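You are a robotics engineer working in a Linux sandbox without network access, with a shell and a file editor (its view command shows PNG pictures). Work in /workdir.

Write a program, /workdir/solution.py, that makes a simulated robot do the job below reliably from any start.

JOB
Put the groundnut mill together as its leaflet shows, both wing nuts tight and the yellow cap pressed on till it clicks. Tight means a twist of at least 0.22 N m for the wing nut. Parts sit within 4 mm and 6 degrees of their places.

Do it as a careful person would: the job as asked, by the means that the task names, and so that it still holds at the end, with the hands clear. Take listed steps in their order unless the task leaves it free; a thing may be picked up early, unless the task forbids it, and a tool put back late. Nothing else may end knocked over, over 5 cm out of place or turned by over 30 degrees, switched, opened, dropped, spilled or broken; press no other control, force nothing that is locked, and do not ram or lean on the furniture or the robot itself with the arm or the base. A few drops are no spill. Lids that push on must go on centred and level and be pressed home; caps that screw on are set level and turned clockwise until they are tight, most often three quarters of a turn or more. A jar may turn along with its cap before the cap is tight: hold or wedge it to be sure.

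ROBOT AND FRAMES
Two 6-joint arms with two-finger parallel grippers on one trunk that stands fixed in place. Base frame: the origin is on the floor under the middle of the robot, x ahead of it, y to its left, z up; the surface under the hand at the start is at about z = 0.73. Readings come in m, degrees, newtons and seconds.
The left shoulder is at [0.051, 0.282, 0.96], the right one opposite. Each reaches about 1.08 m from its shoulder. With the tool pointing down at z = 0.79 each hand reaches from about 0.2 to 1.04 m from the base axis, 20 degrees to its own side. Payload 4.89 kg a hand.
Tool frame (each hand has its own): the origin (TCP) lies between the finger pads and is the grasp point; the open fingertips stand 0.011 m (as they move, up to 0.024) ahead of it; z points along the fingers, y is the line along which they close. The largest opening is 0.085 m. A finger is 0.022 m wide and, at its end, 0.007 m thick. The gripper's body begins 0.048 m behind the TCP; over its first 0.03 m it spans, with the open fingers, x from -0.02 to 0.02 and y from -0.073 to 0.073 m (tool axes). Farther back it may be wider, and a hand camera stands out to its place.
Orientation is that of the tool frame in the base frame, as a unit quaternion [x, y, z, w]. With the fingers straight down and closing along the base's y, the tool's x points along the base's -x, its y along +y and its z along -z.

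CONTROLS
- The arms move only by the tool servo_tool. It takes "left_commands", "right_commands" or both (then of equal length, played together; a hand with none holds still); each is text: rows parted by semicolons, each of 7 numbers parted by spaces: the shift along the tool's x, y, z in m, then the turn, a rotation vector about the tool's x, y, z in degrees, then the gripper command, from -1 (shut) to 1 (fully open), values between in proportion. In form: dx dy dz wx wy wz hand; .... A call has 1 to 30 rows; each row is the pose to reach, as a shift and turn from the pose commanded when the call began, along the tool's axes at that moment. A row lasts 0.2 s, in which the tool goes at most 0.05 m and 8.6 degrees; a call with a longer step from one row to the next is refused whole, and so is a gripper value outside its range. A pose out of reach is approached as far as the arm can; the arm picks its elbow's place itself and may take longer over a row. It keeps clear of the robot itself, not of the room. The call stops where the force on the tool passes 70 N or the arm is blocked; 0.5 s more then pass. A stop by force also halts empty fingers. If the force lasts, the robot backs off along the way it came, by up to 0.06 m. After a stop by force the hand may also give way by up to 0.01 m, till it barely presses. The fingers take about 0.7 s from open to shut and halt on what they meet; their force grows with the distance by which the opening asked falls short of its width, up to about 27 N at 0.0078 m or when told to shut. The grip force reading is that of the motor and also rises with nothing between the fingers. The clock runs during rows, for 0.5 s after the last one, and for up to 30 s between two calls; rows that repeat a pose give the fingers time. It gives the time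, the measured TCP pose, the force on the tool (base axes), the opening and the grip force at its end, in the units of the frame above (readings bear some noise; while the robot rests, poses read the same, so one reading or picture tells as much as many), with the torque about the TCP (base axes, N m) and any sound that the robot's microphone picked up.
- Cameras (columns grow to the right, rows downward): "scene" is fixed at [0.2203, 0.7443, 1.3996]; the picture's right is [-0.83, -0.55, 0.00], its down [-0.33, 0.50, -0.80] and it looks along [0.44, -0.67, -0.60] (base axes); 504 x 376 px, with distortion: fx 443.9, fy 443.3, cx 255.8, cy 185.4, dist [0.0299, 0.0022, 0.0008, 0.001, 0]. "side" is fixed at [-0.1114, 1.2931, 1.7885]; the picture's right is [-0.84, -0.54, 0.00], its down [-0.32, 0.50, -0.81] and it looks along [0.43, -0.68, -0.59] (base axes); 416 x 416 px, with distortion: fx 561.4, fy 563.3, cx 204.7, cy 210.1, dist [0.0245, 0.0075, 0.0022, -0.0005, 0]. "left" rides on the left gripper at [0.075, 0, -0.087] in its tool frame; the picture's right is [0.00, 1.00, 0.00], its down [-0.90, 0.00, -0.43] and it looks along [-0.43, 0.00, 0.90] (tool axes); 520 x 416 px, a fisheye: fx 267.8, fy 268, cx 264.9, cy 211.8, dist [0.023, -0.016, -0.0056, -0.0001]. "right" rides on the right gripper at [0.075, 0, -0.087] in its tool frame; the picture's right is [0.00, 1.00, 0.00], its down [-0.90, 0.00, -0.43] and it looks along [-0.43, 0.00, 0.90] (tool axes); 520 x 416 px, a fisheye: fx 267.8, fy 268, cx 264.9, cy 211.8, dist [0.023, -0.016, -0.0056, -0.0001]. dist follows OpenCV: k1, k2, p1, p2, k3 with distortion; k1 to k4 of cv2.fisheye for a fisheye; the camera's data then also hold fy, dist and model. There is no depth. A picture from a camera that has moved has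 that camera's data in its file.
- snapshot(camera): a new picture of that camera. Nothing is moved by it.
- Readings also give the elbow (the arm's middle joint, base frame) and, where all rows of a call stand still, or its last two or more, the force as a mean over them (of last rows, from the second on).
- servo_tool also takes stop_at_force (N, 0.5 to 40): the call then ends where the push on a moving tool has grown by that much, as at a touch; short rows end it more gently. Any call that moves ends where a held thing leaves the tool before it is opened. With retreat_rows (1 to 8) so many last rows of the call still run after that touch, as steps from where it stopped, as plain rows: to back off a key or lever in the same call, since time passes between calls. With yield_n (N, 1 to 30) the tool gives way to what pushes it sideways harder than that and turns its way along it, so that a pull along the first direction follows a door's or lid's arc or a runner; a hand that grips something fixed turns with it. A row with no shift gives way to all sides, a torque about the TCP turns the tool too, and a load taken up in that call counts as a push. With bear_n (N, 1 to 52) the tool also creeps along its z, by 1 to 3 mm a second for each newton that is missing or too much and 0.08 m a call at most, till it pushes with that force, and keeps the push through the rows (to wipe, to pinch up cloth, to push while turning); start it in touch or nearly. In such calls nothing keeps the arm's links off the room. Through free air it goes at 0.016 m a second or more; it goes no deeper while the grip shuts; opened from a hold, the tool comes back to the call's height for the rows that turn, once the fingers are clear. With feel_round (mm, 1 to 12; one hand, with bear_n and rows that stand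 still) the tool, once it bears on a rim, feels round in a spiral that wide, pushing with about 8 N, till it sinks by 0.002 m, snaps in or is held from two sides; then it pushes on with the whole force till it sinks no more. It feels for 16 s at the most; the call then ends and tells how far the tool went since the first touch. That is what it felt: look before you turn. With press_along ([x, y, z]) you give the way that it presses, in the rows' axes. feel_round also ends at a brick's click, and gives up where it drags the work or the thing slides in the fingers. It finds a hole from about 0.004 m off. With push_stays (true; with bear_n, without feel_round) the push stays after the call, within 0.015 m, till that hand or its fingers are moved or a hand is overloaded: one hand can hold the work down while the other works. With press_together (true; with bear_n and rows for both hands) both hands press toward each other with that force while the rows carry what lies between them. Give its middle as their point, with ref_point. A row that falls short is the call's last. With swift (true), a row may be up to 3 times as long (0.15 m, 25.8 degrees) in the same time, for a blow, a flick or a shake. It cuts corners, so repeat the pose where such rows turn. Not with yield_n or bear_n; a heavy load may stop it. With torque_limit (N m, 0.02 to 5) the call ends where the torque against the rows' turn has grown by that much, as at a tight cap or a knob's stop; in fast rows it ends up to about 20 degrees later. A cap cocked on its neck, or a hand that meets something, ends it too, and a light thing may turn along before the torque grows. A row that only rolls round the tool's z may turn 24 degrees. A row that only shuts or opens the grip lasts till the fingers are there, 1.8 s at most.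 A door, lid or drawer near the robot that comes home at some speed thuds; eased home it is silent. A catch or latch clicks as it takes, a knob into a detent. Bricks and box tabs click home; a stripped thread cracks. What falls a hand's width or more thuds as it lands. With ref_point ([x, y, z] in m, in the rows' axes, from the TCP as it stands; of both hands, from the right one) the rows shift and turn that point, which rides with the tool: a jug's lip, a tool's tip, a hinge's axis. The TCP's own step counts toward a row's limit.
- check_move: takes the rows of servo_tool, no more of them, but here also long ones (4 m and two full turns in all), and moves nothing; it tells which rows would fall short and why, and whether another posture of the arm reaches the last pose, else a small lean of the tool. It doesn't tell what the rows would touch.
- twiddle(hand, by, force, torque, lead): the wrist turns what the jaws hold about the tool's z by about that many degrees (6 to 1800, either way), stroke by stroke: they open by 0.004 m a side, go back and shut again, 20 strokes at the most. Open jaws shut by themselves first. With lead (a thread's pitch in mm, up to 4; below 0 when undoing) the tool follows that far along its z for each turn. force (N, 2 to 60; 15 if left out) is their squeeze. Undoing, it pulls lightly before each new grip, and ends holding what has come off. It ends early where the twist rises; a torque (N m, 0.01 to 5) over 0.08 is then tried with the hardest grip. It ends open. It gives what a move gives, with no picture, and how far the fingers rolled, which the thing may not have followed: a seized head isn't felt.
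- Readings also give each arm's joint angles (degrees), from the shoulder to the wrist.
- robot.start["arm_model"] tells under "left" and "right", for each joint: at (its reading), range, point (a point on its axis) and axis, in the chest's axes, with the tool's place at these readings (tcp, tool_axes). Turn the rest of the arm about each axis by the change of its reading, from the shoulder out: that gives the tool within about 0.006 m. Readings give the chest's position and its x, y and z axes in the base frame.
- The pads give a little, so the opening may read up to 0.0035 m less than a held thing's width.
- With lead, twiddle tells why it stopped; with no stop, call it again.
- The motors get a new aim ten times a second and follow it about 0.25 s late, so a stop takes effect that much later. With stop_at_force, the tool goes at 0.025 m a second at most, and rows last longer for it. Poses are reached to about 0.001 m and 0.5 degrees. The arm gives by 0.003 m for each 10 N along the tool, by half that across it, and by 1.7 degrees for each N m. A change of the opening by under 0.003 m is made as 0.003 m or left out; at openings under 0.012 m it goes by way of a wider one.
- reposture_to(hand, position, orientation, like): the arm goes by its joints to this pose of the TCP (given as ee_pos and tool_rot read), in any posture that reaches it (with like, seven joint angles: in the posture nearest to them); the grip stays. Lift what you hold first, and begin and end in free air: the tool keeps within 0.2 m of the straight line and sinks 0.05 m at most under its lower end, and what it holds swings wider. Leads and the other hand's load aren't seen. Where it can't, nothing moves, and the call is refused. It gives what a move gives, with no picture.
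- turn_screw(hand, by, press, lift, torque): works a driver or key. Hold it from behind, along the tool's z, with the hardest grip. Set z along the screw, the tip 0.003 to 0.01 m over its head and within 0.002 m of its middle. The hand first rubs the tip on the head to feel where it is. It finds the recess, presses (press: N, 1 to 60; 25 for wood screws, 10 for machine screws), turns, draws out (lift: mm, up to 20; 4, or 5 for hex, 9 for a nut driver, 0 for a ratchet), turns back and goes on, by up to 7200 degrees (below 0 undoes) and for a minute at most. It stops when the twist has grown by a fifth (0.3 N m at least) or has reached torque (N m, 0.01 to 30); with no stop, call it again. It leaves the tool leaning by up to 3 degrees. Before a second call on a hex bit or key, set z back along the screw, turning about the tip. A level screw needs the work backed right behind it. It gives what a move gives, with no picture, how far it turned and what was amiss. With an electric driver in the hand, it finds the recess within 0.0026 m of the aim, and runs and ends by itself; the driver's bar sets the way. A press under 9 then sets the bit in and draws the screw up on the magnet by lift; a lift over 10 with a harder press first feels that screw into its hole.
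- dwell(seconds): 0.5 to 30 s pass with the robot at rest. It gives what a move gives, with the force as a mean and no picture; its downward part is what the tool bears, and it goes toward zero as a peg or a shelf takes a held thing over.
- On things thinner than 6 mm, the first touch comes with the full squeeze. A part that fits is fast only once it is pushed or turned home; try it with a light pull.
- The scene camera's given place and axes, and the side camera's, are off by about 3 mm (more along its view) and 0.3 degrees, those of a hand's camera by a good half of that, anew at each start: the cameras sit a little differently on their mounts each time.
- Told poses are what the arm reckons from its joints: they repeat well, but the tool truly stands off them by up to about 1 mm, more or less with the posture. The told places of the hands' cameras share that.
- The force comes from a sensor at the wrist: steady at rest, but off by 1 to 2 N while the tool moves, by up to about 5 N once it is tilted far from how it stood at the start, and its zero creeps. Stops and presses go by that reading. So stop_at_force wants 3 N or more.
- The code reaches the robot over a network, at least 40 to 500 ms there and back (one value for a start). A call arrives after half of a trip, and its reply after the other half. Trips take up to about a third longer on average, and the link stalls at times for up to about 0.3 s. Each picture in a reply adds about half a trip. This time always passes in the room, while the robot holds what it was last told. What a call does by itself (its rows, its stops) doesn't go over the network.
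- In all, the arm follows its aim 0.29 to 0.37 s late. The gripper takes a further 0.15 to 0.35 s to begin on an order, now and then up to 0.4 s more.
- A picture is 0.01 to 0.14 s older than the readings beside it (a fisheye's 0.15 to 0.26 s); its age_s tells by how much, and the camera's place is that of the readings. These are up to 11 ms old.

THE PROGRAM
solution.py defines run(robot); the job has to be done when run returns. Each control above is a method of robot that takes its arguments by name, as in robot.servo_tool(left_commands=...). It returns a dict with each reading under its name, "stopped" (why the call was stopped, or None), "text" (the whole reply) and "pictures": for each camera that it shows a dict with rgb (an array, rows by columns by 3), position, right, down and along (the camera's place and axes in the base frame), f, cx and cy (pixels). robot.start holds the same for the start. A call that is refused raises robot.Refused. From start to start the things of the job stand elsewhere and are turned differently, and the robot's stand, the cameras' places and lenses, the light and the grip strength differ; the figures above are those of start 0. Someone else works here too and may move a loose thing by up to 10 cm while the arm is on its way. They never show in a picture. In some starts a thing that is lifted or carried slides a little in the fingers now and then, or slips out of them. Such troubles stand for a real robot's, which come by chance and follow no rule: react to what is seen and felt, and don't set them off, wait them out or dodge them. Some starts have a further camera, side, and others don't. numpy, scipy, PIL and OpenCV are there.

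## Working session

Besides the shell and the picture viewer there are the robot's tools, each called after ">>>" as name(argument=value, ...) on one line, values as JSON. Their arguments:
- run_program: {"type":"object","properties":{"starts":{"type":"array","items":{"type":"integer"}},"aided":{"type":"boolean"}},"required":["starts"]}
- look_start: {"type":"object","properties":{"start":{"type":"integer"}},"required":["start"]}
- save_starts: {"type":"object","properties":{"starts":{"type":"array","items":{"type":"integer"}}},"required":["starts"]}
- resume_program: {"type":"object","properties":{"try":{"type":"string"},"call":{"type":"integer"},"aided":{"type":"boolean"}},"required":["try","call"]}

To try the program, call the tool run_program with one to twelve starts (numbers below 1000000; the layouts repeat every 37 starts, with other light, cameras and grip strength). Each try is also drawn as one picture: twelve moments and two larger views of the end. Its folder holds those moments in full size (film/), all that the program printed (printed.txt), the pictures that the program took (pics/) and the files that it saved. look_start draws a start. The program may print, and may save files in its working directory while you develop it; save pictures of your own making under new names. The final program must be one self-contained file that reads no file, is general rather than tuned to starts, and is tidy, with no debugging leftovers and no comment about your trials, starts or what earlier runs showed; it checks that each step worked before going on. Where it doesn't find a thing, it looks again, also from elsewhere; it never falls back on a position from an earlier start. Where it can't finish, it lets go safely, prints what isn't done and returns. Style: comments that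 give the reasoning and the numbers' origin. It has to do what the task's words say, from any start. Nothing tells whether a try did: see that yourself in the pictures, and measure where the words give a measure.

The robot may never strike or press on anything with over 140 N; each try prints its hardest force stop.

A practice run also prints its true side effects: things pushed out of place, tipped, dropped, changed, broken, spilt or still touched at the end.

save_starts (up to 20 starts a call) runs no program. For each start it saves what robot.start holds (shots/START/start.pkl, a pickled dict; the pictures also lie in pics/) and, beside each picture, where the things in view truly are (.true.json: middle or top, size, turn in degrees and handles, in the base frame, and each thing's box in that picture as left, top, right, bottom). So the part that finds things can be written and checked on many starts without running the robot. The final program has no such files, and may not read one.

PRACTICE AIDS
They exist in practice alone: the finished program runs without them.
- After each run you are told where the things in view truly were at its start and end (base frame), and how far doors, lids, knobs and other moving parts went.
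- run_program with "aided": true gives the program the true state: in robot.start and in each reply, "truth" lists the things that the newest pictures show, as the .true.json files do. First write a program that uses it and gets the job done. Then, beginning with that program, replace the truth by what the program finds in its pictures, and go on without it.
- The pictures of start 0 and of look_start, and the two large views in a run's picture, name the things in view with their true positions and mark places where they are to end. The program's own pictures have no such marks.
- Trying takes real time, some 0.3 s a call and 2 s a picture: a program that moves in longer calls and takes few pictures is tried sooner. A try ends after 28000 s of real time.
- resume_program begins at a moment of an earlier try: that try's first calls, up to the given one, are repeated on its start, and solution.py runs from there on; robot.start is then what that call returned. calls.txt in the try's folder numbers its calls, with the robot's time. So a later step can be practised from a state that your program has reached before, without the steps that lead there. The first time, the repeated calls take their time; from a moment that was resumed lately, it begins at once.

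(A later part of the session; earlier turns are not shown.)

```bash
cd /workdir; sed -n 381,740p src/i_job.py
```

```text
        plan = self.take(bar, lambda part: plan_dragging(self.grips(part, rough=True), part, self.relief(part), self.area))
        if plan:
            plan.grip.arm.bring([raised(plan.goal, 0.001)], SLOW, stop_at_force=12)
            self.loose.append(self.let_go(plan.grip.arm))
        return plan is not None

    def make_room(self, part):
        """Moves the neighbour that keeps the hands from a part."""
        def blame(other):
            frees = bool(find_grips(self.arms, part, self.relief(part, other), grip_poses(part)))
            return not burdens(other, part), not frees, part.distance(other.skin).min()

        if self.tight_grips(part, *self.loose):
            for other in sorted(neighbours(part, self.loose, 0.18), key=blame):
                if self.stage(other, [part.skin + 0.05 * way for way in (X, -X, Y, -Y)]):
                    return
        raise self.refute(part, 'cannot be taken')

    # Assembling

    def seat_pose(self, seat, near=None):
        """The seat's pose; with near, at that one of its turns which is nearest to that pose."""
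        pose = self.mill[0].pose @ shift(seat.x, 0, seat.z)
        if seat.kind in (SPINDLE, *ON_HEXAGON, CAP):
            guide = self.mounted(BUSH if seat.kind is SPINDLE else SPINDLE).pose
            pose[:2, 3] = guide[:2, 3]
            if seat.kind is not SPINDLE:
                pose = pose @ turn(UP, wrap(yaw_of(guide) - yaw_of(pose), 60))
        if near is None:
            return pose
        off = yaw_of(near) - yaw_of(pose)
        period = 60 if seat.kind is CRANK else 0 if seat.kind is NUT else seat.kind.period
        return pose @ turn(UP, off - wrap(off, period) if period else off)

    def seating_plan(self, part, seat):
        # The crank goes on along the bridge, as the leaflet shows it.
        step = 180 if seat.kind is CRANK else 15 if seat.kind is NUT else seat.kind.period or 15
        goals = [self.seat_pose(seat) @ turn(UP, yaw) for yaw in range(0, 360, step)]
        return plan_seating(self.grips(part), seat, goals, self.relief(part))

    def is_on_both_posts(self, arm):
        """An eye that is about 1 mm off stays on its post's tip and swings the bar between the pads, with too little force
        to feel; but the camera sees it. The bar goes on in two stages, because from 5 degrees on the other eye wedges."""
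        for depth, most in ((0.004, 1.6), (0.007, 3.0)):
            if arm.foot > POST_TOP - depth + 0.0015:
                arm.touch(arm.foot - POST_TOP + depth, force=9)
            self.check_load(arm, arm.look())
            if lean(arm.held.pose) > most:
                return False
        return arm.foot < POST_TOP - 0.004

    def lower(self, arm, seat, goal, rise):
        """Lowers the held part by touch, and returns whether it got well past all its entries."""
        end, low_enough = seat.z + (rise if rise > 0.0015 else -0.004), seat.z + rise + 0.003
        is_bar = seat.kind in BARS
        through = POST_TOP if is_bar else max(low_enough, seat.entries[-1] - 0.02)
        # Each leg begins by making up for what the last one strayed.
        for z in [*[entry + 0.004 for entry in seat.entries[1:]], POST_TOP - 0.004 if is_bar else end]:
            if arm.bring([raised(goal, z - seat.z)], CREEP, stop_at_force=4):
                break
        if is_bar and not self.is_on_both_posts(arm):
            return False
        twists = [15, -30, 45] if seat.kind in ON_HEXAGON else [0]
        for _ in range(8):
            note('lowered', foot=arm.foot, through=low_enough, arm=arm)  #dbg
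            start = arm.foot
            if start < low_enough:
                return True
            if start > through:
                arm.press(8, 3, feel_round=4)
            if arm.foot > end + 0.001:
                arm.touch(arm.foot - end, force=4 if arm.foot > through else 8)
            if arm.foot > start - 0.003:
                if not twists or arm.foot < through:
                    break
                arm.lift(0.003)
                arm.swing(arm.held.pose, twists.pop(0))
                arm.touch(arm.foot - end)
        note('lowered', foot=arm.foot, through=through, arm=arm)  #dbg
        return arm.foot < through

    def draw_off(self, arm, step, foot):
        """Lifts a part that did not go in, and returns whether it came free.

        A bar's eye locks on its post if it is pulled while it presses sideways or is cocked. So the hand first
        gives way by the step, then levels the bar about its upper end.
        """
        held = arm.held.pose
        place = shift(*held[:3, 3] + (*step[:2], 0)) @ turn(UP, step[2])
        eased, level = place @ shift(*-held[:3, 3]) @ held, place @ turn(UP, yaw_of(held))
        rises = POSTS[1] * np.sin(np.radians(lean(held))), foot - arm.foot
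        return not arm.bring([eased, eased, raised(level, min(rises)), raised(level, rises[1])], CREEP, stop_at_force=12)

    def insert(self, seat, plan):
        arm, above = plan.grip.arm, seat.entries[0] + 0.008 - seat.z
        arm.travel(raised(self.seat_pose(seat, plan.goal), above) @ inverse(arm.load.pose), self.relief())
        self.seat_in_doubt = True
        nudge = np.zeros(3)
        for attempt in range(8 if seat.kind in BARS else 4):
            view = arm.look()
            self.check_load(arm, view)
            if seat.kind is not HOPPER:  # which hides all that is under it
                self.check_base(view, arm.held)
            # A part that has swung far between the pads is taken anew, or the hand would stand otherwise than planned.
            if attempt and angle_between(arm.load.pose, plan.grip.held.pose) > 12:
                break
            goal = shift(*nudge[:2]) @ self.seat_pose(seat, plan.goal) @ turn(UP, nudge[2])
            arm.settle(raised(goal, above) @ inverse(arm.load.pose))
            free = arm.level_push
            if self.lower(arm, seat, goal, plan.rise):
                return
            # The chamfers push the part the way that it has to go; 1.5 N and 0.1 N m are clear signs.
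            step = np.clip((arm.level_push - free) / (1.5, 1.5, 0.1), -1, 1) * NUDGE
            nudge += step + self.random.uniform(-0.5, 0.5, 3) * NUDGE * (attempt > 1)
            note('nudge', why=f'{step / NUDGE} {nudge * (1000, 1000, 1)}')  #dbg
            if not self.draw_off(arm, step, seat.z + above):
                break
        raise Retry(f'the {seat.kind.name} does not go in')

    def is_caught(self, part):
        """Whether a loose part hangs above the present seat."""
        offset = (part.pose - self.seat_pose(self.seat))[:3, 3]
        return part.kind is self.seat.kind and offset[2] > 0.004 and length(offset[:2]) < 0.02

    def ease_down(self, bar):
        """Presses on the upper end of a bar that is wedged on the posts, and returns whether it slid home. A pull would lock it."""
        spot = max(apply(bar.pose, [(x, 0, bar.kind.height) for x in (-0.046, 0.046)]), key=lambda point: point[2])
        poses = [grip_pose(spot + 0.008 * UP, yaw_of(bar.pose) + yaw, pitch, 0.0) for yaw in (0, 180) for pitch in PITCHES]
        relief = self.relief(bar)
        grip = min(find_grips(self.arms, bar, relief, [(pose, bar.pose, 0.0, 0.0) for pose in poses]), key=lambda g: g.cost, default=None)
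        if grip is None:
            return False
        self.use(grip.arm)
        grip.arm.travel(grip.pose, self.relief(), 0.0)
        self.loose.remove(bar)
        self.seat_in_doubt = True
        room = -relief.lift(apply(grip.pose, hand_points(0.0)), TIGHT)
        grip.arm.touch(min(room, spot[2] - TABLE - self.seat.z - bar.kind.height + 0.008), force=32)
        if not self.check_seat(grip.arm, bar.pose):
            raise Retry(f'the {bar.kind.name} is not in its seat')
        return len(self.mill) > self.done + 1

    def fill(self, seat):
        """One move toward filling the seat: puts its part in, or brings that where it can be taken from."""
        def urgency(part):
            others = [p for p in self.loose if p.kind is not part.kind]
            return (not self.is_caught(part), not any(burdens(part, p) for p in neighbours(part, others, 0.15)),
                    min([1, *[p.distance(part.skin).min() for p in others]]))

        if seat.kind in BARS and any(self.ease_down(bar) for bar in list(filter(self.is_caught, self.loose))):
            return
        candidates = sorted((p for p in self.loose if p.kind is seat.kind), key=urgency)
        if not candidates:
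            self.seat_in_doubt = True
            raise Retry(f'the {seat.kind.name} is not to be seen')
        for part in candidates:
            plan = self.take(part, lambda p: self.seating_plan(p, seat), for_mill=True)
            if plan:
                break
        else:
            self.detours += 1
            if self.detours % 4 == 0:
                raise Retry(f'there is no way to put the {seat.kind.name} in')
            if not any(self.stage(part) for part in candidates):
                self.make_room(candidates[0])
            return
        arm = plan.grip.arm
        if self.is_caught(part) and not self.draw_off(arm, np.zeros(3), seat.entries[0] + 0.008):
            raise Retry(f'the {seat.kind.name} is stuck')
        self.insert(seat, plan)
        if seat.kind is CRANK:
            self.align_crank(arm, arm.held)
        part = self.let_go(arm, plan.grip.opening)
        if seat.kind in ON_HEXAGON:
            spindle = self.mounted(SPINDLE)
            spindle.pose = spindle.pose @ turn(UP, wrap(yaw_of(part.pose) - yaw_of(spindle.pose), 60))
        self.mill.append(Part(seat.kind, self.seat_pose(seat, part.pose)))
        if not self.check_seat(arm, part.pose):
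            raise Retry(f'the {seat.kind.name} is not in its seat')

    def askew(self, crank):
        return wrap(yaw_of(crank.pose) - yaw_of(self.mill[0].pose), 180)

    def align_crank(self, arm, crank):
        """Turns the gripped crank along the bridge. The spindle follows with 8 degrees of play, which a swing to both sides evens out."""
        arm.swing(crank.pose, *np.subtract((7, -7, 0), self.askew(crank)))

    def check_crank(self):
        """The crank spins freely, so a brush can have turned it since it was put on. The fingers still reach its hub past the cap."""
        crank = self.mounted(CRANK)
        for _ in range(3):
            views = self.study_mill(self.active)
            tries = [Part(CRANK, crank.pose @ turn(UP, yaw)) for yaw in range(0, 360, 20)]
            support, seen = best_fit(tries, views, (0.0007, 0.0007, 0.0015, 0, 0, 6), neighbours(crank, self.mill), crank.pose)
            note('crank', part=seen, views=views, support=support, before=crank.pose, zero=float(self.askew(seen)))  #dbg
            if not is_shown(seen, views, support):
                break
            crank.pose = crank.pose @ turn(UP, yaw_of(seen.pose) - yaw_of(crank.pose))
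            if abs(self.askew(crank)) < 3:
                return
            plan = plan_seating(self.grips(crank), SEATS[-2], [crank.pose @ turn(UP, -self.askew(crank))], self.relief(crank))
            if plan is None:
                break
            grip, arm = plan.grip, plan.grip.arm
            self.use(arm)
            arm.travel(raised(grip.pose, grip.hover), self.relief(), grip.opening)
            self.close_on(arm, grip.pose, CRANK, grip.width)
            self.align_crank(arm, crank)
            arm.set_fingers(grip.opening)
            arm.lift(grip.hover)
            crank.pose = plan.goal
        raise Retry('the crank does not stand along the bridge')

    def tighten(self, nut):
        """Runs a wing nut down in half turns, then tightens it in small steps against the wrist's reading.

        At the edge of its reach the hand leans by a few degrees; the pads then rock on the nut like a universal joint.
        """
        hold, seated = HOLDS[NUT], TABLE + self.seat.z - THREAD
        arm = self.arm_for(nut.middle + 0.04 * UP)
        if arm is not self.studied_by:
            self.study_mill(arm)
        poses = [raised(nut.pose, 0.015) @ grip_pose((0, 0, hold.height), yaw, 0, hold.width) for yaw in hold.yaws]
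        over = arm.leaned(max(poses, key=lambda p: (arm.posture(p)[2] < 160, arm.posture(p)[2])), fingertip(hold.width) - 0.003)
        if over is None:
            raise Retry('the wing nut is out of reach')
        arm.travel(over, self.relief(), round(hold.width + 2 * hold.gap, 3))
        self.seat_in_doubt = True
        self.close_on(arm, raised(over, 0.012 * np.sin(np.radians(lean(over))) - 0.015), NUT, hold.width)
        turned, zero, lowest = 0.0, arm.twist, arm.pose[2, 3] + seated - nut.pose[2, 3] + 0.0005

        def regrip():
            """Half a turn back the wings stand as before."""
            arm.set_fingers(WINGS_FREE)
            arm.roll(-180, sink=arm.pose[2, 3] - lowest if turned > 500 else 0.0)
            arm.set_fingers(0.0)
            if abs(arm.opening - hold.width) > 0.004:
                arm.set_fingers(WINGS_FREE)
                raise Retry('the fingers lost the wing nut')

        # It is pressed lightly until the thread has caught, and turned more slowly toward the end.
        while turned < 3600:
            before = arm.posture(arm.pose)[2]
            if before < -15:
                regrip()
                continue
            stroke, pressing = min(180, before + 160), {'bear_n': 4} if turned < 500 else {}
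            stopped = arm.roll(stroke, 22 if turned < 1500 else 9, PITCH * stroke / 360, torque_limit=0.12, **pressing)
            turned += before - arm.posture(arm.pose)[2]
            note('stroke', arm=arm, turned=turned, zero=zero)  #dbg
            if stopped and abs(arm.twist - zero) > 0.08:
                break
        for _ in range(60):
            if abs(arm.twist - zero) > TIGHT_NUT:
                break
            if arm.posture(arm.pose)[2] < -MOST_ROLL + 4:
                regrip()
            arm.roll(3)
        tight = abs(arm.twist - zero) > TIGHT_NUT
        note('tight', arm=arm, zero=float(arm.twist - zero), turned=turned)  #dbg
        arm.set_fingers(WINGS_FREE)
        arm.lift(0.03)
        if not tight:
            raise Retry('the wing nut does not get tight')
        if not self.check_seat(arm) or self.mill[-1].pose[2, 3] > seated + 0.004:
            self.seat_in_doubt = True
            raise Retry('the wing nut is not down on the bridge')

    def press_cap(self, cap):
        """Presses the cap home with the shut fingertips; its catch takes about 14 N."""
        arm = self.active
        tips = cap.pose[:3, 3] + (CAP.height + 0.008) * UP
        over = arm.aimed(tips + fingertip(0) * UP, np.copysign(90, arm.posture(arm.pose)[2]))
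        if arm.spare(over) < 0:
            # A leaning hand presses with its nearer finger, whose middle lies 5 mm off its own.
            over = arm.leaned(shift(*0.005 * arm.posture(over)[0]) @ over, fingertip(0))
        if over is None:
            raise Retry('the cap is out of reach')
        arm.travel(over, self.relief(), 0.0)
        arm.touch(0.018)
        for force in (24, 34):
            arm.press(force, 10)
            top = apply(arm.pose, fingertip(0) * UP)[2] - TABLE
            note('pressed', arm=arm, clicked=arm.snapped, top=top)  #dbg
            if arm.snapped:
                break
        arm.lift(0.04)
        if not arm.snapped and abs(top - CAP_HOME) > 0.0015:
            self.seat_in_doubt = True
            raise Retry('the cap has not clicked')

    def advance(self):
        if len(self.mill) > self.done + 1:
            if self.seat.kind is NUT:
                self.tighten(self.mill[-1])
            elif self.seat.kind is CAP:
                self.press_cap(self.mill[-1])
                self.check_crank()
            self.done += 1
            self.setbacks = self.detours = 0
        # Once the pan has left its place there is room for what has to come out from behind the mill.
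        elif self.done < 2 or not any(self.stage(part) for part in self.hemmed_in if part in self.loose):
            for arm in self.arms:
                arm.snapped = False
            self.fill(self.seat)

    def recover(self):
        """Frees the hands, and has a new look at the seat or at everything."""
        for arm in self.arms:
            if arm.load:
                self.put_back(arm)
        if self.seat_in_doubt:
            arm = self.arm_for(self.seat_pose(self.seat)[:3, 3] + 0.05 * UP)
            try:
                if self.check_seat(arm):
                    return
            except Retry:
                self.survey()
                self.check_seat(arm)
                return
        self.survey()

    def run(self):
        step = self.survey
        step = resumed(self, step)  #dbg
        for _ in range(100):
            try:
                checkpoint(self, step)  #dbg
                step()
                if self.done == len(SEATS):
                    return
                step = self.advance
            except Retry as trouble:
                print(f'Trying again: {trouble}.')
                note('retry', why=str(trouble))  #dbg
                self.setbacks += 1
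                if self.setbacks > 7:
                    raise GiveUp(trouble)
                step = self.recover
        raise GiveUp('it takes too many moves')

    def finish(self):
        """Puts down what a hand still holds, and takes both hands out of the way."""
        for arm in sorted(self.arms, key=lambda a: a is not self.active):
            with contextlib.suppress(Retry):
                if arm.load:
                    self.put_back(arm)
            with contextlib.suppress(Retry):
                self.park(arm)


def run(robot):
    job = Job(robot)
    try:
        job.run()
        print('The mill is together.')
    except GiveUp as why:
        print(f'Not done, because {why}. Still to mount:', ', '.join(seat.kind.name for seat in SEATS[job.done:]))
    finally:
        job.finish()
```

```bash
cd /workdir; cat src/g_arm.py src/f_stereo.py
```

```text
# --------------------------------------------------------------------------------------- obstacles

TIGHT, SNUG, ROOMY = 0.003, 0.006, 0.015  # sideways margins


class Relief:
    """The height of what stands on the table, cell by cell.

    Each thing counts as a column down to the table, so a hand that is clear at some pose can also come
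    and go straight from above.
    """
    CORNER, CELL, SIZE = np.array([0.0, -0.8]), 0.0015, np.array([900, 1200])

    def __init__(self, *clouds):
        points = np.vstack([np.empty((0, 3)), *clouds])
        self.tops = {0: np.full(self.SIZE, TABLE, np.float32)}
        np.maximum.at(self.tops[0], self.cells(points), points[:, 2])

    def cells(self, points):
        return tuple(np.clip(((points[:, :2] - self.CORNER) / self.CELL).astype(int), 0, self.SIZE - 1).T)

    def height_map(self, margin):
        if margin not in self.tops:
            size = 2 * round(margin / self.CELL) + 1
            self.tops[margin] = cv2.dilate(self.tops[0], cv2.getStructuringElement(cv2.MORPH_ELLIPSE, (size, size)))
        return self.tops[margin]

    def height(self, points, margin):
        return self.height_map(margin)[self.cells(points)]

    def lift(self, points, margin):
        """How far the points have to rise to be clear; less than 0 if they are."""
        return (self.height(points, margin) - points[:, 2]).max()

    def exposure(self, points):
        """From 0 to 1, how much stands near each point that a falling part could knock over or be caught in."""
        return np.minimum((self.height(points, 2 * ROOMY) - TABLE) / 0.03, 1)


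# -------------------------------------------------------------------------------------------- arms
# The links' sizes are those of robot.start['arm_model'].

UPPER_ARM, FOREARM = 0.425, 0.392
SPAN = 0.809  # shoulder to the forearm's end, with the elbow still bent by 16 degrees
SLACK = 0.004  # by which a pose on the way may lie beyond that; of the angles below it stands for 3 degrees
WRIST = 0.242  # from the TCP back to the wrist
WRIST_AHEAD, WRIST_ASIDE = 0.100, 0.134  # from the forearm's end to the wrist
MOST_ROLL = 168  # the last joint ends at 175
MOST_FOLD = 48  # of the hand toward the forearm's side; at 58 degrees they touch, and the arm swerves to get clear
MOST_TILT = 63  # beyond this the wrist comes too near the table
WAITING = np.array((0.45, 0.5, 1.08))  # where the left hand is out of the way; the right one opposite
BRISK, STEADY, SLOW, CREEP = 0.04, 0.025, 0.005, 0.003  # per row of 0.2 s


def raised(pose, z):
    return shift(z=z) @ pose


def carried(opening, load):
    """The points of a hand and of what it holds, in the tool frame."""
    return np.vstack([hand_points(opening), *([load.skin] if load else [])])


def block(low, high):
    """Points on a block's faces, so close that the spindle's tip, widened by SNUG, cannot pass between them."""
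    points = np.stack(np.meshgrid(*[np.linspace(a, b, 2 + int((b - a) / 0.0125)) for a, b in zip(low, high)]), -1).reshape(-1, 3)
    return points[((points == low) | (points == high)).any(axis=1)]


def drum(low, high, radius):
    """Like block, for a cylinder along x."""
    points = block((low, -radius, -radius), (high, radius, radius))
    points[:, 1:] *= radius / np.maximum(length(points[:, 1:]), radius)[:, None]
    return points


ANY_OPENING = np.vstack([hand_points(0.0), hand_points(OPEN)])
# Solids round the forearm's front and the two wrist links, each from its outer joint; x runs along the link.
LINKS = block((-0.25, -0.07, -0.06), (0.047, 0.07, 0.0)), drum(-0.16, -0.03, 0.047), drum(-0.06, 0.095, 0.047)


class Arm:
    def __init__(self, robot, name):
        self.robot, self.name, self.side = robot, name, 1 if name == 'left' else -1
        self.shoulder = np.add(robot.start['chest position'], robot.start['arm_model'][name]['point'][0])
        self.wood = np.array([165.0, 125.0, 108.0])
        self.asked = OPEN
        self.load = None  # the part in the fingers, its pose in the tool frame
        self.snapped = False
        self.read(robot.start)
        self.mount = inverse(self.pose) @ camera_pose(robot.start['pictures'][name])

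    def read(self, reply):
        self.pose = shift(*reply[f'{self.name}_ee_pos'])
        self.pose[:3, :3] = Rotation.from_quat(reply[f'{self.name}_tool_rot']).as_matrix()
        self.opening = np.clip(reply[f'{self.name}_grip_width'], 0, OPEN)
        self.twist = np.dot(reply[f'{self.name}_moment'], self.pose[:3, 2])
        self.level_push = np.r_[reply[f'{self.name}_force'][:2], reply[f'{self.name}_moment'][2]]  # along x and y, and about z
        self.snapped |= 'heard: snap' in reply['text']

    @property
    def held(self):
        return Part(self.load.kind, self.pose @ self.load.pose)

    @property
    def foot(self):
        """The height of the held part's foot over the table."""
        return self.held.pose[2, 3] - TABLE

    def look(self):
        return note_view(self, self.robot.snapshot(camera=self.name))  #dbg
        return View(self.robot.snapshot(camera=self.name)['pictures'][self.name], self)

    # What the arm can reach, and where its links are then

    def posture(self, pose):
        """The level direction of the arm's plane, the forearm's end, and the last joint's angle (anticlockwise)."""
        z = pose[:3, 2]
        out = pose[:3, 3] - WRIST * z - self.shoulder
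        facing = np.arctan2(out[1], out[0]) + self.side * np.arcsin(min(1, WRIST_ASIDE / length(out[:2])))
        ahead, left = np.array([np.cos(facing), np.sin(facing), 0]), np.array([-np.sin(facing), np.cos(facing), 0])
        link = unit(np.cross(z, left))
        end = self.shoulder + out - WRIST_AHEAD * link + self.side * WRIST_ASIDE * left
        return ahead, end, -np.degrees(np.arctan2(link @ pose[:3, 1], -link @ pose[:3, 0]))

    def spare(self, pose):
        """How much farther the arm could stretch at the pose; less than 0 if that is beyond one of its limits."""
        ahead, end, roll = self.posture(pose)
        fold = self.side * np.degrees(np.arcsin(np.cross(UP, ahead) @ pose[:3, 2]))
        degrees = min(MOST_ROLL - abs(roll), MOST_FOLD - fold, MOST_TILT - 180 + lean(pose))
        # The forearm's end keeps off the shoulder and the trunk, and the hand off the place where the other one waits.
        hand = apply(pose, [0 * UP, -WRIST * UP]) - WAITING * (1, -self.side, 1)
        limit = min(degrees * SLACK / 3, (end - self.shoulder) @ ahead - 0.18, length(end[:2]) - 0.38, *length(hand[:, :2]) - 0.22)
        return limit if limit < 0 else SPAN - length(end - self.shoulder)

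    def limbs(self, pose):
        """Points on the forearm and the wrist."""
        ahead, end, _ = self.posture(pose)
        out = end - self.shoulder
        span = min(length(out), SPAN)
        rise = np.arctan2(out[2], out @ ahead) + np.arccos((UPPER_ARM ** 2 + span ** 2 - FOREARM ** 2) / (2 * UPPER_ARM * span))
        elbow = self.shoulder + UPPER_ARM * (np.cos(rise) * ahead + np.sin(rise) * UP)
        left, wrist = np.cross(UP, ahead), apply(pose, -WRIST * UP)
        link = unit(np.cross(pose[:3, 2], left))
        frames = (end, unit(end - elbow), left), (wrist, link, left), (wrist, pose[:3, 2], link)
        return np.vstack([at + points @ (x, y, np.cross(x, y)) for points, (at, x, y) in zip(LINKS, frames)])

    def aimed(self, position, roll):
        """The pose with the fingers down at the position, rolled from the arm's plane."""
        facing = heading(self.posture(shift(*position) @ DOWN)[0])
        return shift(*position) @ turn(UP, facing + roll) @ DOWN

    def drawn_in(self, position, roll):
        """Like aimed, but nearer to the shoulder if the position is out of reach."""
        inward = unit((self.shoulder - position) * (1, 1, 0))
        poses = (self.aimed(position + way * inward, roll) for way in np.arange(0, 0.5, 0.005))
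        return next((pose for pose in poses if self.spare(pose) > 0.002), self.aimed(position, roll))

    def leaned(self, pose, pivot=0.0):
        """The pose, leaning outward as little as brings it within reach (a degree gains 4 mm), or None.

        It turns about the point that lies pivot ahead of the TCP.
        """
        about, axis = shift(*apply(pose, pivot * UP)), np.cross(self.posture(pose)[0], UP)
        poses = (about @ turn(axis, degrees) @ inverse(about) @ pose for degrees in range(25))
        return next((pose for pose in poses if self.spare(pose) >= 0), None)

    def over(self, pose, z):
        """The pose raised to the height z, or as near to it as the arm reaches."""
        poses = (raised(pose, rise) for rise in np.linspace(max(0, z - pose[2, 3]), 0, 12))
        return next((high for high in poses if self.spare(high) > -SLACK), pose)

    # Paths

    def split(self, pose):
        """Position, tilt (a level rotation vector) and yaw, the yaw counted as the last joint has to turn."""
        tilt = unit(np.cross(pose[:3, 2], UP)) * (180 - lean(pose))
        ahead, _, roll = self.posture(pose)
        about = heading(ahead) + roll
        return np.r_[pose[:3, 3], tilt, about + wrap(heading(-(turn(tilt, -1) @ pose)[:3, 0]) - about)]

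    def line(self, start, goal, pace):
        """Poses after start up to goal; a row may turn by 8.6 degrees."""
        a, b = self.split(start), self.split(goal)

        def divided(rows):
            return [shift(*p[:3]) @ turn(p[3:6], 1) @ turn(UP, p[6]) @ DOWN for p in np.linspace(a, b, rows + 1)]

        turned = 4 * max(itertools.starmap(angle_between, itertools.pairwise(divided(4))))
        return divided(1 + int(max(length((b - a)[:3]) / pace, turned / 7.8)))[1:]

    def bypasses(self, ends, relief):
        """Some places by way of which a load passes over bare table, neither near its front edge nor out of reach."""
        places = grid(ends.min(0) - 0.12 * (X + Y), ends.max(0) + 0.12 * (X + Y), 0.03)[:, :, 0].reshape(-1, 3)
        reach = max(0.8, *length((ends - self.shoulder)[:, :2]))
        places = places[(places[:, 0] > min(0.55, *ends[:, 0])) & (length((places - self.shoulder)[:, :2]) < reach)]
        exposures = [np.mean([relief.exposure(points) for points in np.linspace(places, end, 20)], axis=0) for end in ends]
        costs = sum(length((places - end)[:, :2]) * (1 + 4 * exposure) for end, exposure in zip(ends, exposures))
        return places[np.argsort(costs)[:12:3]]

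    def route(self, start, goal, relief, body, low):
        """Poses from above start to above goal at which the body's points clear the relief, or None.

        An empty hand stays high. A load stays low, and goes round things rather than over them.
        """
        level = (min if low else max)(start[2, 3], goal[2, 3])

        def least_height(pose):
            return pose[2, 3] + 0.012 + max(relief.lift(apply(pose, body), ROOMY), relief.lift(self.limbs(pose), ROOMY))

        def cleared(pose, least):
            high = self.over(raised(pose, least - pose[2, 3]), level)
            if self.spare(high) > -SLACK:
                return high
            for _ in range(3):
                high = self.leaned(raised(pose, least - pose[2, 3]))
                if high is None or least_height(high) < least + 0.002:
                    return high
                least = least_height(high)
            return None

        def by_way_of(place):
            first, second = length((ends - place)[:, :2])
            via = straight[round((len(straight) - 1) * first / (first + second))].copy()
            via[:2, 3] = place[:2]
            return self.line(start, via, STEADY) + self.line(via, goal, STEADY)

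        straight, ends = self.line(start, goal, STEADY), np.array([start[:3, 3], goal[:3, 3]])
        across, inward = unit(np.cross(ends[1] - ends[0], UP)), unit((self.shoulder - ends.mean(0)) * (1, 1, 0))
        places = [*ends.mean(0) + (0.1 * across, -0.1 * across, 0.08 * inward, 0.16 * inward)]
        routes = []
        for poses in itertools.chain([straight], map(by_way_of, [*self.bypasses(ends, relief), *places] if low else places)):
            poses = [start, *poses]
            # The arm rounds corners, so it rises a row early; and it does not dip between two obstacles.
            need = ndimage.maximum_filter1d([least_height(pose) for pose in poses], 3)
            need = np.minimum(np.maximum.accumulate(need), np.maximum.accumulate(need[::-1])[::-1])
            poses = list(map(cleared, poses, need))
            if all(pose is not None for pose in poses):
                if not low:
                    return poses
                track = np.array(poses)[:, :3, 3]
                routes.append(((track[:, 2] - level + 0.05 + 0.2 * relief.exposure(track)).sum(), poses))
        return min(routes, key=lambda r: r[0])[1] if routes else None

    # Moves

    def send(self, steps, **options):
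        """Plays steps that are given in the tool frame. Returns whether one of the options ended the call."""
        command, width = 2 * self.asked / OPEN - 1, self.opening
        rows = [(*T[:3, 3], *Rotation.from_matrix(T[:3, :3]).as_rotvec(degrees=True), command) for T in steps]
        text = '; '.join(' '.join(f'{value:.5f}' for value in row) for row in rows)
        try:
            reply = self.robot.servo_tool(**{f'{self.name}_commands': text}, **options)
        except self.robot.Refused as why:
            raise Retry(f'a move was refused ({why})')
        self.read(reply)
        note_call(self, steps, options, reply)  #dbg
        why = reply['stopped'] or ''
        if self.load and ('left the tool' in why or self.opening < 0.0015):
            kind, self.load = self.load.kind, None
            self.set_fingers(min(round(width + 0.014, 3), OPEN))  # lest they catch it again by some corner
            raise Retry(f'the {kind.name} slipped out of the fingers')
        if 'blocked' in why or 'its limit' in why:
            raise Retry(f'the {self.name} arm met something')
        return bool(why)

    def follow(self, poses, pace, **options):
        """Goes through the poses, and returns whether it stopped at a touch.

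        Steps are taken from the measured pose, so each call also makes up for what the last one missed.
        """
        rows = [row for a, b in itertools.pairwise([self.pose, *poses]) for row in self.line(a, b, pace)]
        rows += rows[-1:] * 2  # the arm is 0.3 s behind its aim, and a picture another 0.2 s
        while rows:
            # A row's turn is told as a rotation vector, which is unique only below half a turn.
            count = (np.cumsum(list(map(angle_between, [self.pose, *rows], rows[:30]))) < 175).sum()
            if self.send([inverse(self.pose) @ row for row in rows[:count]], **options):
                return True
            rows = rows[count:]
        short = length((self.pose - poses[-1])[:3, 3]) > 0.005
        if short and 'stop_at_force' not in options:  # a touch in the last rows is not always told
            raise Retry(f'the {self.name} arm fell short')
        return short

    def bring(self, poses, pace, **options):
        """Like follow, for poses of the held part."""
        return self.follow([pose @ inverse(self.load.pose) for pose in poses], pace, **options)

    def travel(self, goal, relief, opening=OPEN, **guard):
        """Up, across and down to the goal; by touch where it comes down close beside something.

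        An empty hand takes on the given opening once it is up.
        """
        def go(poses, pace, **options):
            if self.follow(poses, pace, **options):
                raise Retry(f'the {self.name} hand met something')

        shape = carried(round(self.opening, 3) if self.load else opening, self.load)
        poses = self.route(self.pose, goal, relief, shape if self.load else ANY_OPENING, self.load is not None)
        if poses is None:
            raise Retry(f'the {self.name} arm has no free way')
        if poses[0][2, 3] > self.pose[2, 3] + 0.003:
            go([self.over(self.pose, poses[0][2, 3]), poses[0]], STEADY, **guard)
        if not self.load:
            self.asked = opening
        go([*poses, self.over(goal, poses[-1][2, 3])], STEADY if self.load else BRISK, **guard)
        left = self.pose[2, 3] - goal[2, 3]
        close = np.clip(relief.lift(apply(goal, shape), SNUG) + 0.006, 0, max(0, left))
        if abs(left - close) > 0.002:
            go([raised(goal, close)], STEADY, **guard)
        if close > 0.002:
            go([goal], SLOW, stop_at_force=8)

    def settle(self, goal):
        """The joints have about 0.5 mm of slack, so the hand comes to an exact pose from the same side each time."""
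        back = self.over(shift(y=0.002 * self.side) @ goal, goal[2, 3] + 0.008)
        self.follow([back, back, self.over(goal, goal[2, 3] + 0.006), goal], STEADY)

    def lift(self, height):
        top = self.over(self.pose, self.pose[2, 3] + height)
        self.send([inverse(self.pose) @ row for row in self.line(self.pose, top, 0.01)])

    def touch(self, depth, pace=CREEP, force=4):
        """Straight down by depth; returns whether it met something on the way."""
        return self.follow([raised(self.pose, -depth)], pace, stop_at_force=force)

    def press(self, force, rows, **options):
        return self.send([np.eye(4)] * rows, bear_n=force, press_along=list(-self.pose[2, :3]), **options)

    def roll(self, degrees, pace=22, sink=0.0, **options):
        """Turns about the tool's z (clockwise, seen from above) and sinks meanwhile."""
        shares = np.linspace(0, 1, 1 + int(np.ceil(abs(degrees) / pace)))[1:]
        return self.send([shift(*-sink * s * self.pose[2, :3]) @ turn(UP, degrees * s) for s in (*shares, 1, 1)], **options)

    def swing(self, pivot, *angles):
        """Turns about the z axis of the pivot, to each of the angles in turn."""
        grip = inverse(pivot) @ self.pose
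        for a, b in itertools.pairwise((0, *angles)):
            self.follow([pivot @ turn(UP, angle) @ grip for angle in np.linspace(a, b, 2 + int(abs(b - a) / 5))[1:]], STEADY)

    def set_fingers(self, opening):
        if opening != self.asked:
            self.asked = opening
            self.send([np.eye(4)] * 4)


def stereo_points(near, far):
    """Points on the surfaces that two views show, the second taken a little further along x.

    Both are mapped onto the table's plane, where a thing's height turns into a shift along x.
    """
    pixel = 0.0015
    plane = grid(near.eye * (1, 1, 0) + (-0.3, -0.5, TABLE), near.eye * (1, 1, 0) + (0.65, 0.5, TABLE), pixel)[:, :, 0].swapaxes(0, 1)
    images, masks = zip(*[(sample(v.rgb, p).astype(np.uint8), sample(v.unscreened, p) > 0.99)
                          for v in (near, far) for p in [v.project(plane)]])
    matcher = cv2.StereoSGBM_create(-24, 96, 5, P1=400, P2=2400, disp12MaxDiff=1, uniquenessRatio=15,
                                    speckleWindowSize=60, speckleRange=1)
    pad = ((0, 0), (72, 24), (0, 0))
    disparity = matcher.compute(*[np.pad(image, pad) for image in images])[:, 72:-24] / 16
    # Only where the picture changes along x is the shift measured rather than guessed.
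    contrast = length(cv2.Sobel(images[0], cv2.CV_32F, 1, 0)) / 14
    rows, columns = np.nonzero(masks[0] & (disparity > 0.5) & (contrast > 3))
    seen = masks[1][rows, np.maximum(columns - disparity[rows, columns].astype(int), 0)]
    rows, columns = rows[seen], columns[seen]
    base = length(far.eye - near.eye)
    return near.eye + (plane[rows, columns] - near.eye) * (base / (base + pixel * disparity[rows, columns]))[:, None]


def map_surfaces(views):
    """Points, one per 6 mm cell, of all that rises from the table and that two pairs of views agree on."""
    clouds = [stereo_points(near, far) for near, far in zip(views[::2], views[1::2])]
    clouds = [c[c[:, 2] > TABLE + 0.015] for c in clouds]
    clouds = [c[np.unique(c // 0.003, axis=0, return_index=True)[1]] for c in clouds]
    points = np.vstack(clouds)
    votes = sum(cKDTree(c).query(points, k=[3], distance_upper_bound=0.006)[0][:, 0] < 1 for c in clouds)
    points = points[votes >= 2]
    return points[np.unique(points // 0.006, axis=0, return_index=True)[1]]


def without_strays(points):
    """Fewer than seven points together are noise."""
    return points[cKDTree(points).query(points, k=[7], distance_upper_bound=0.015)[0][:, 0] < 1]
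```

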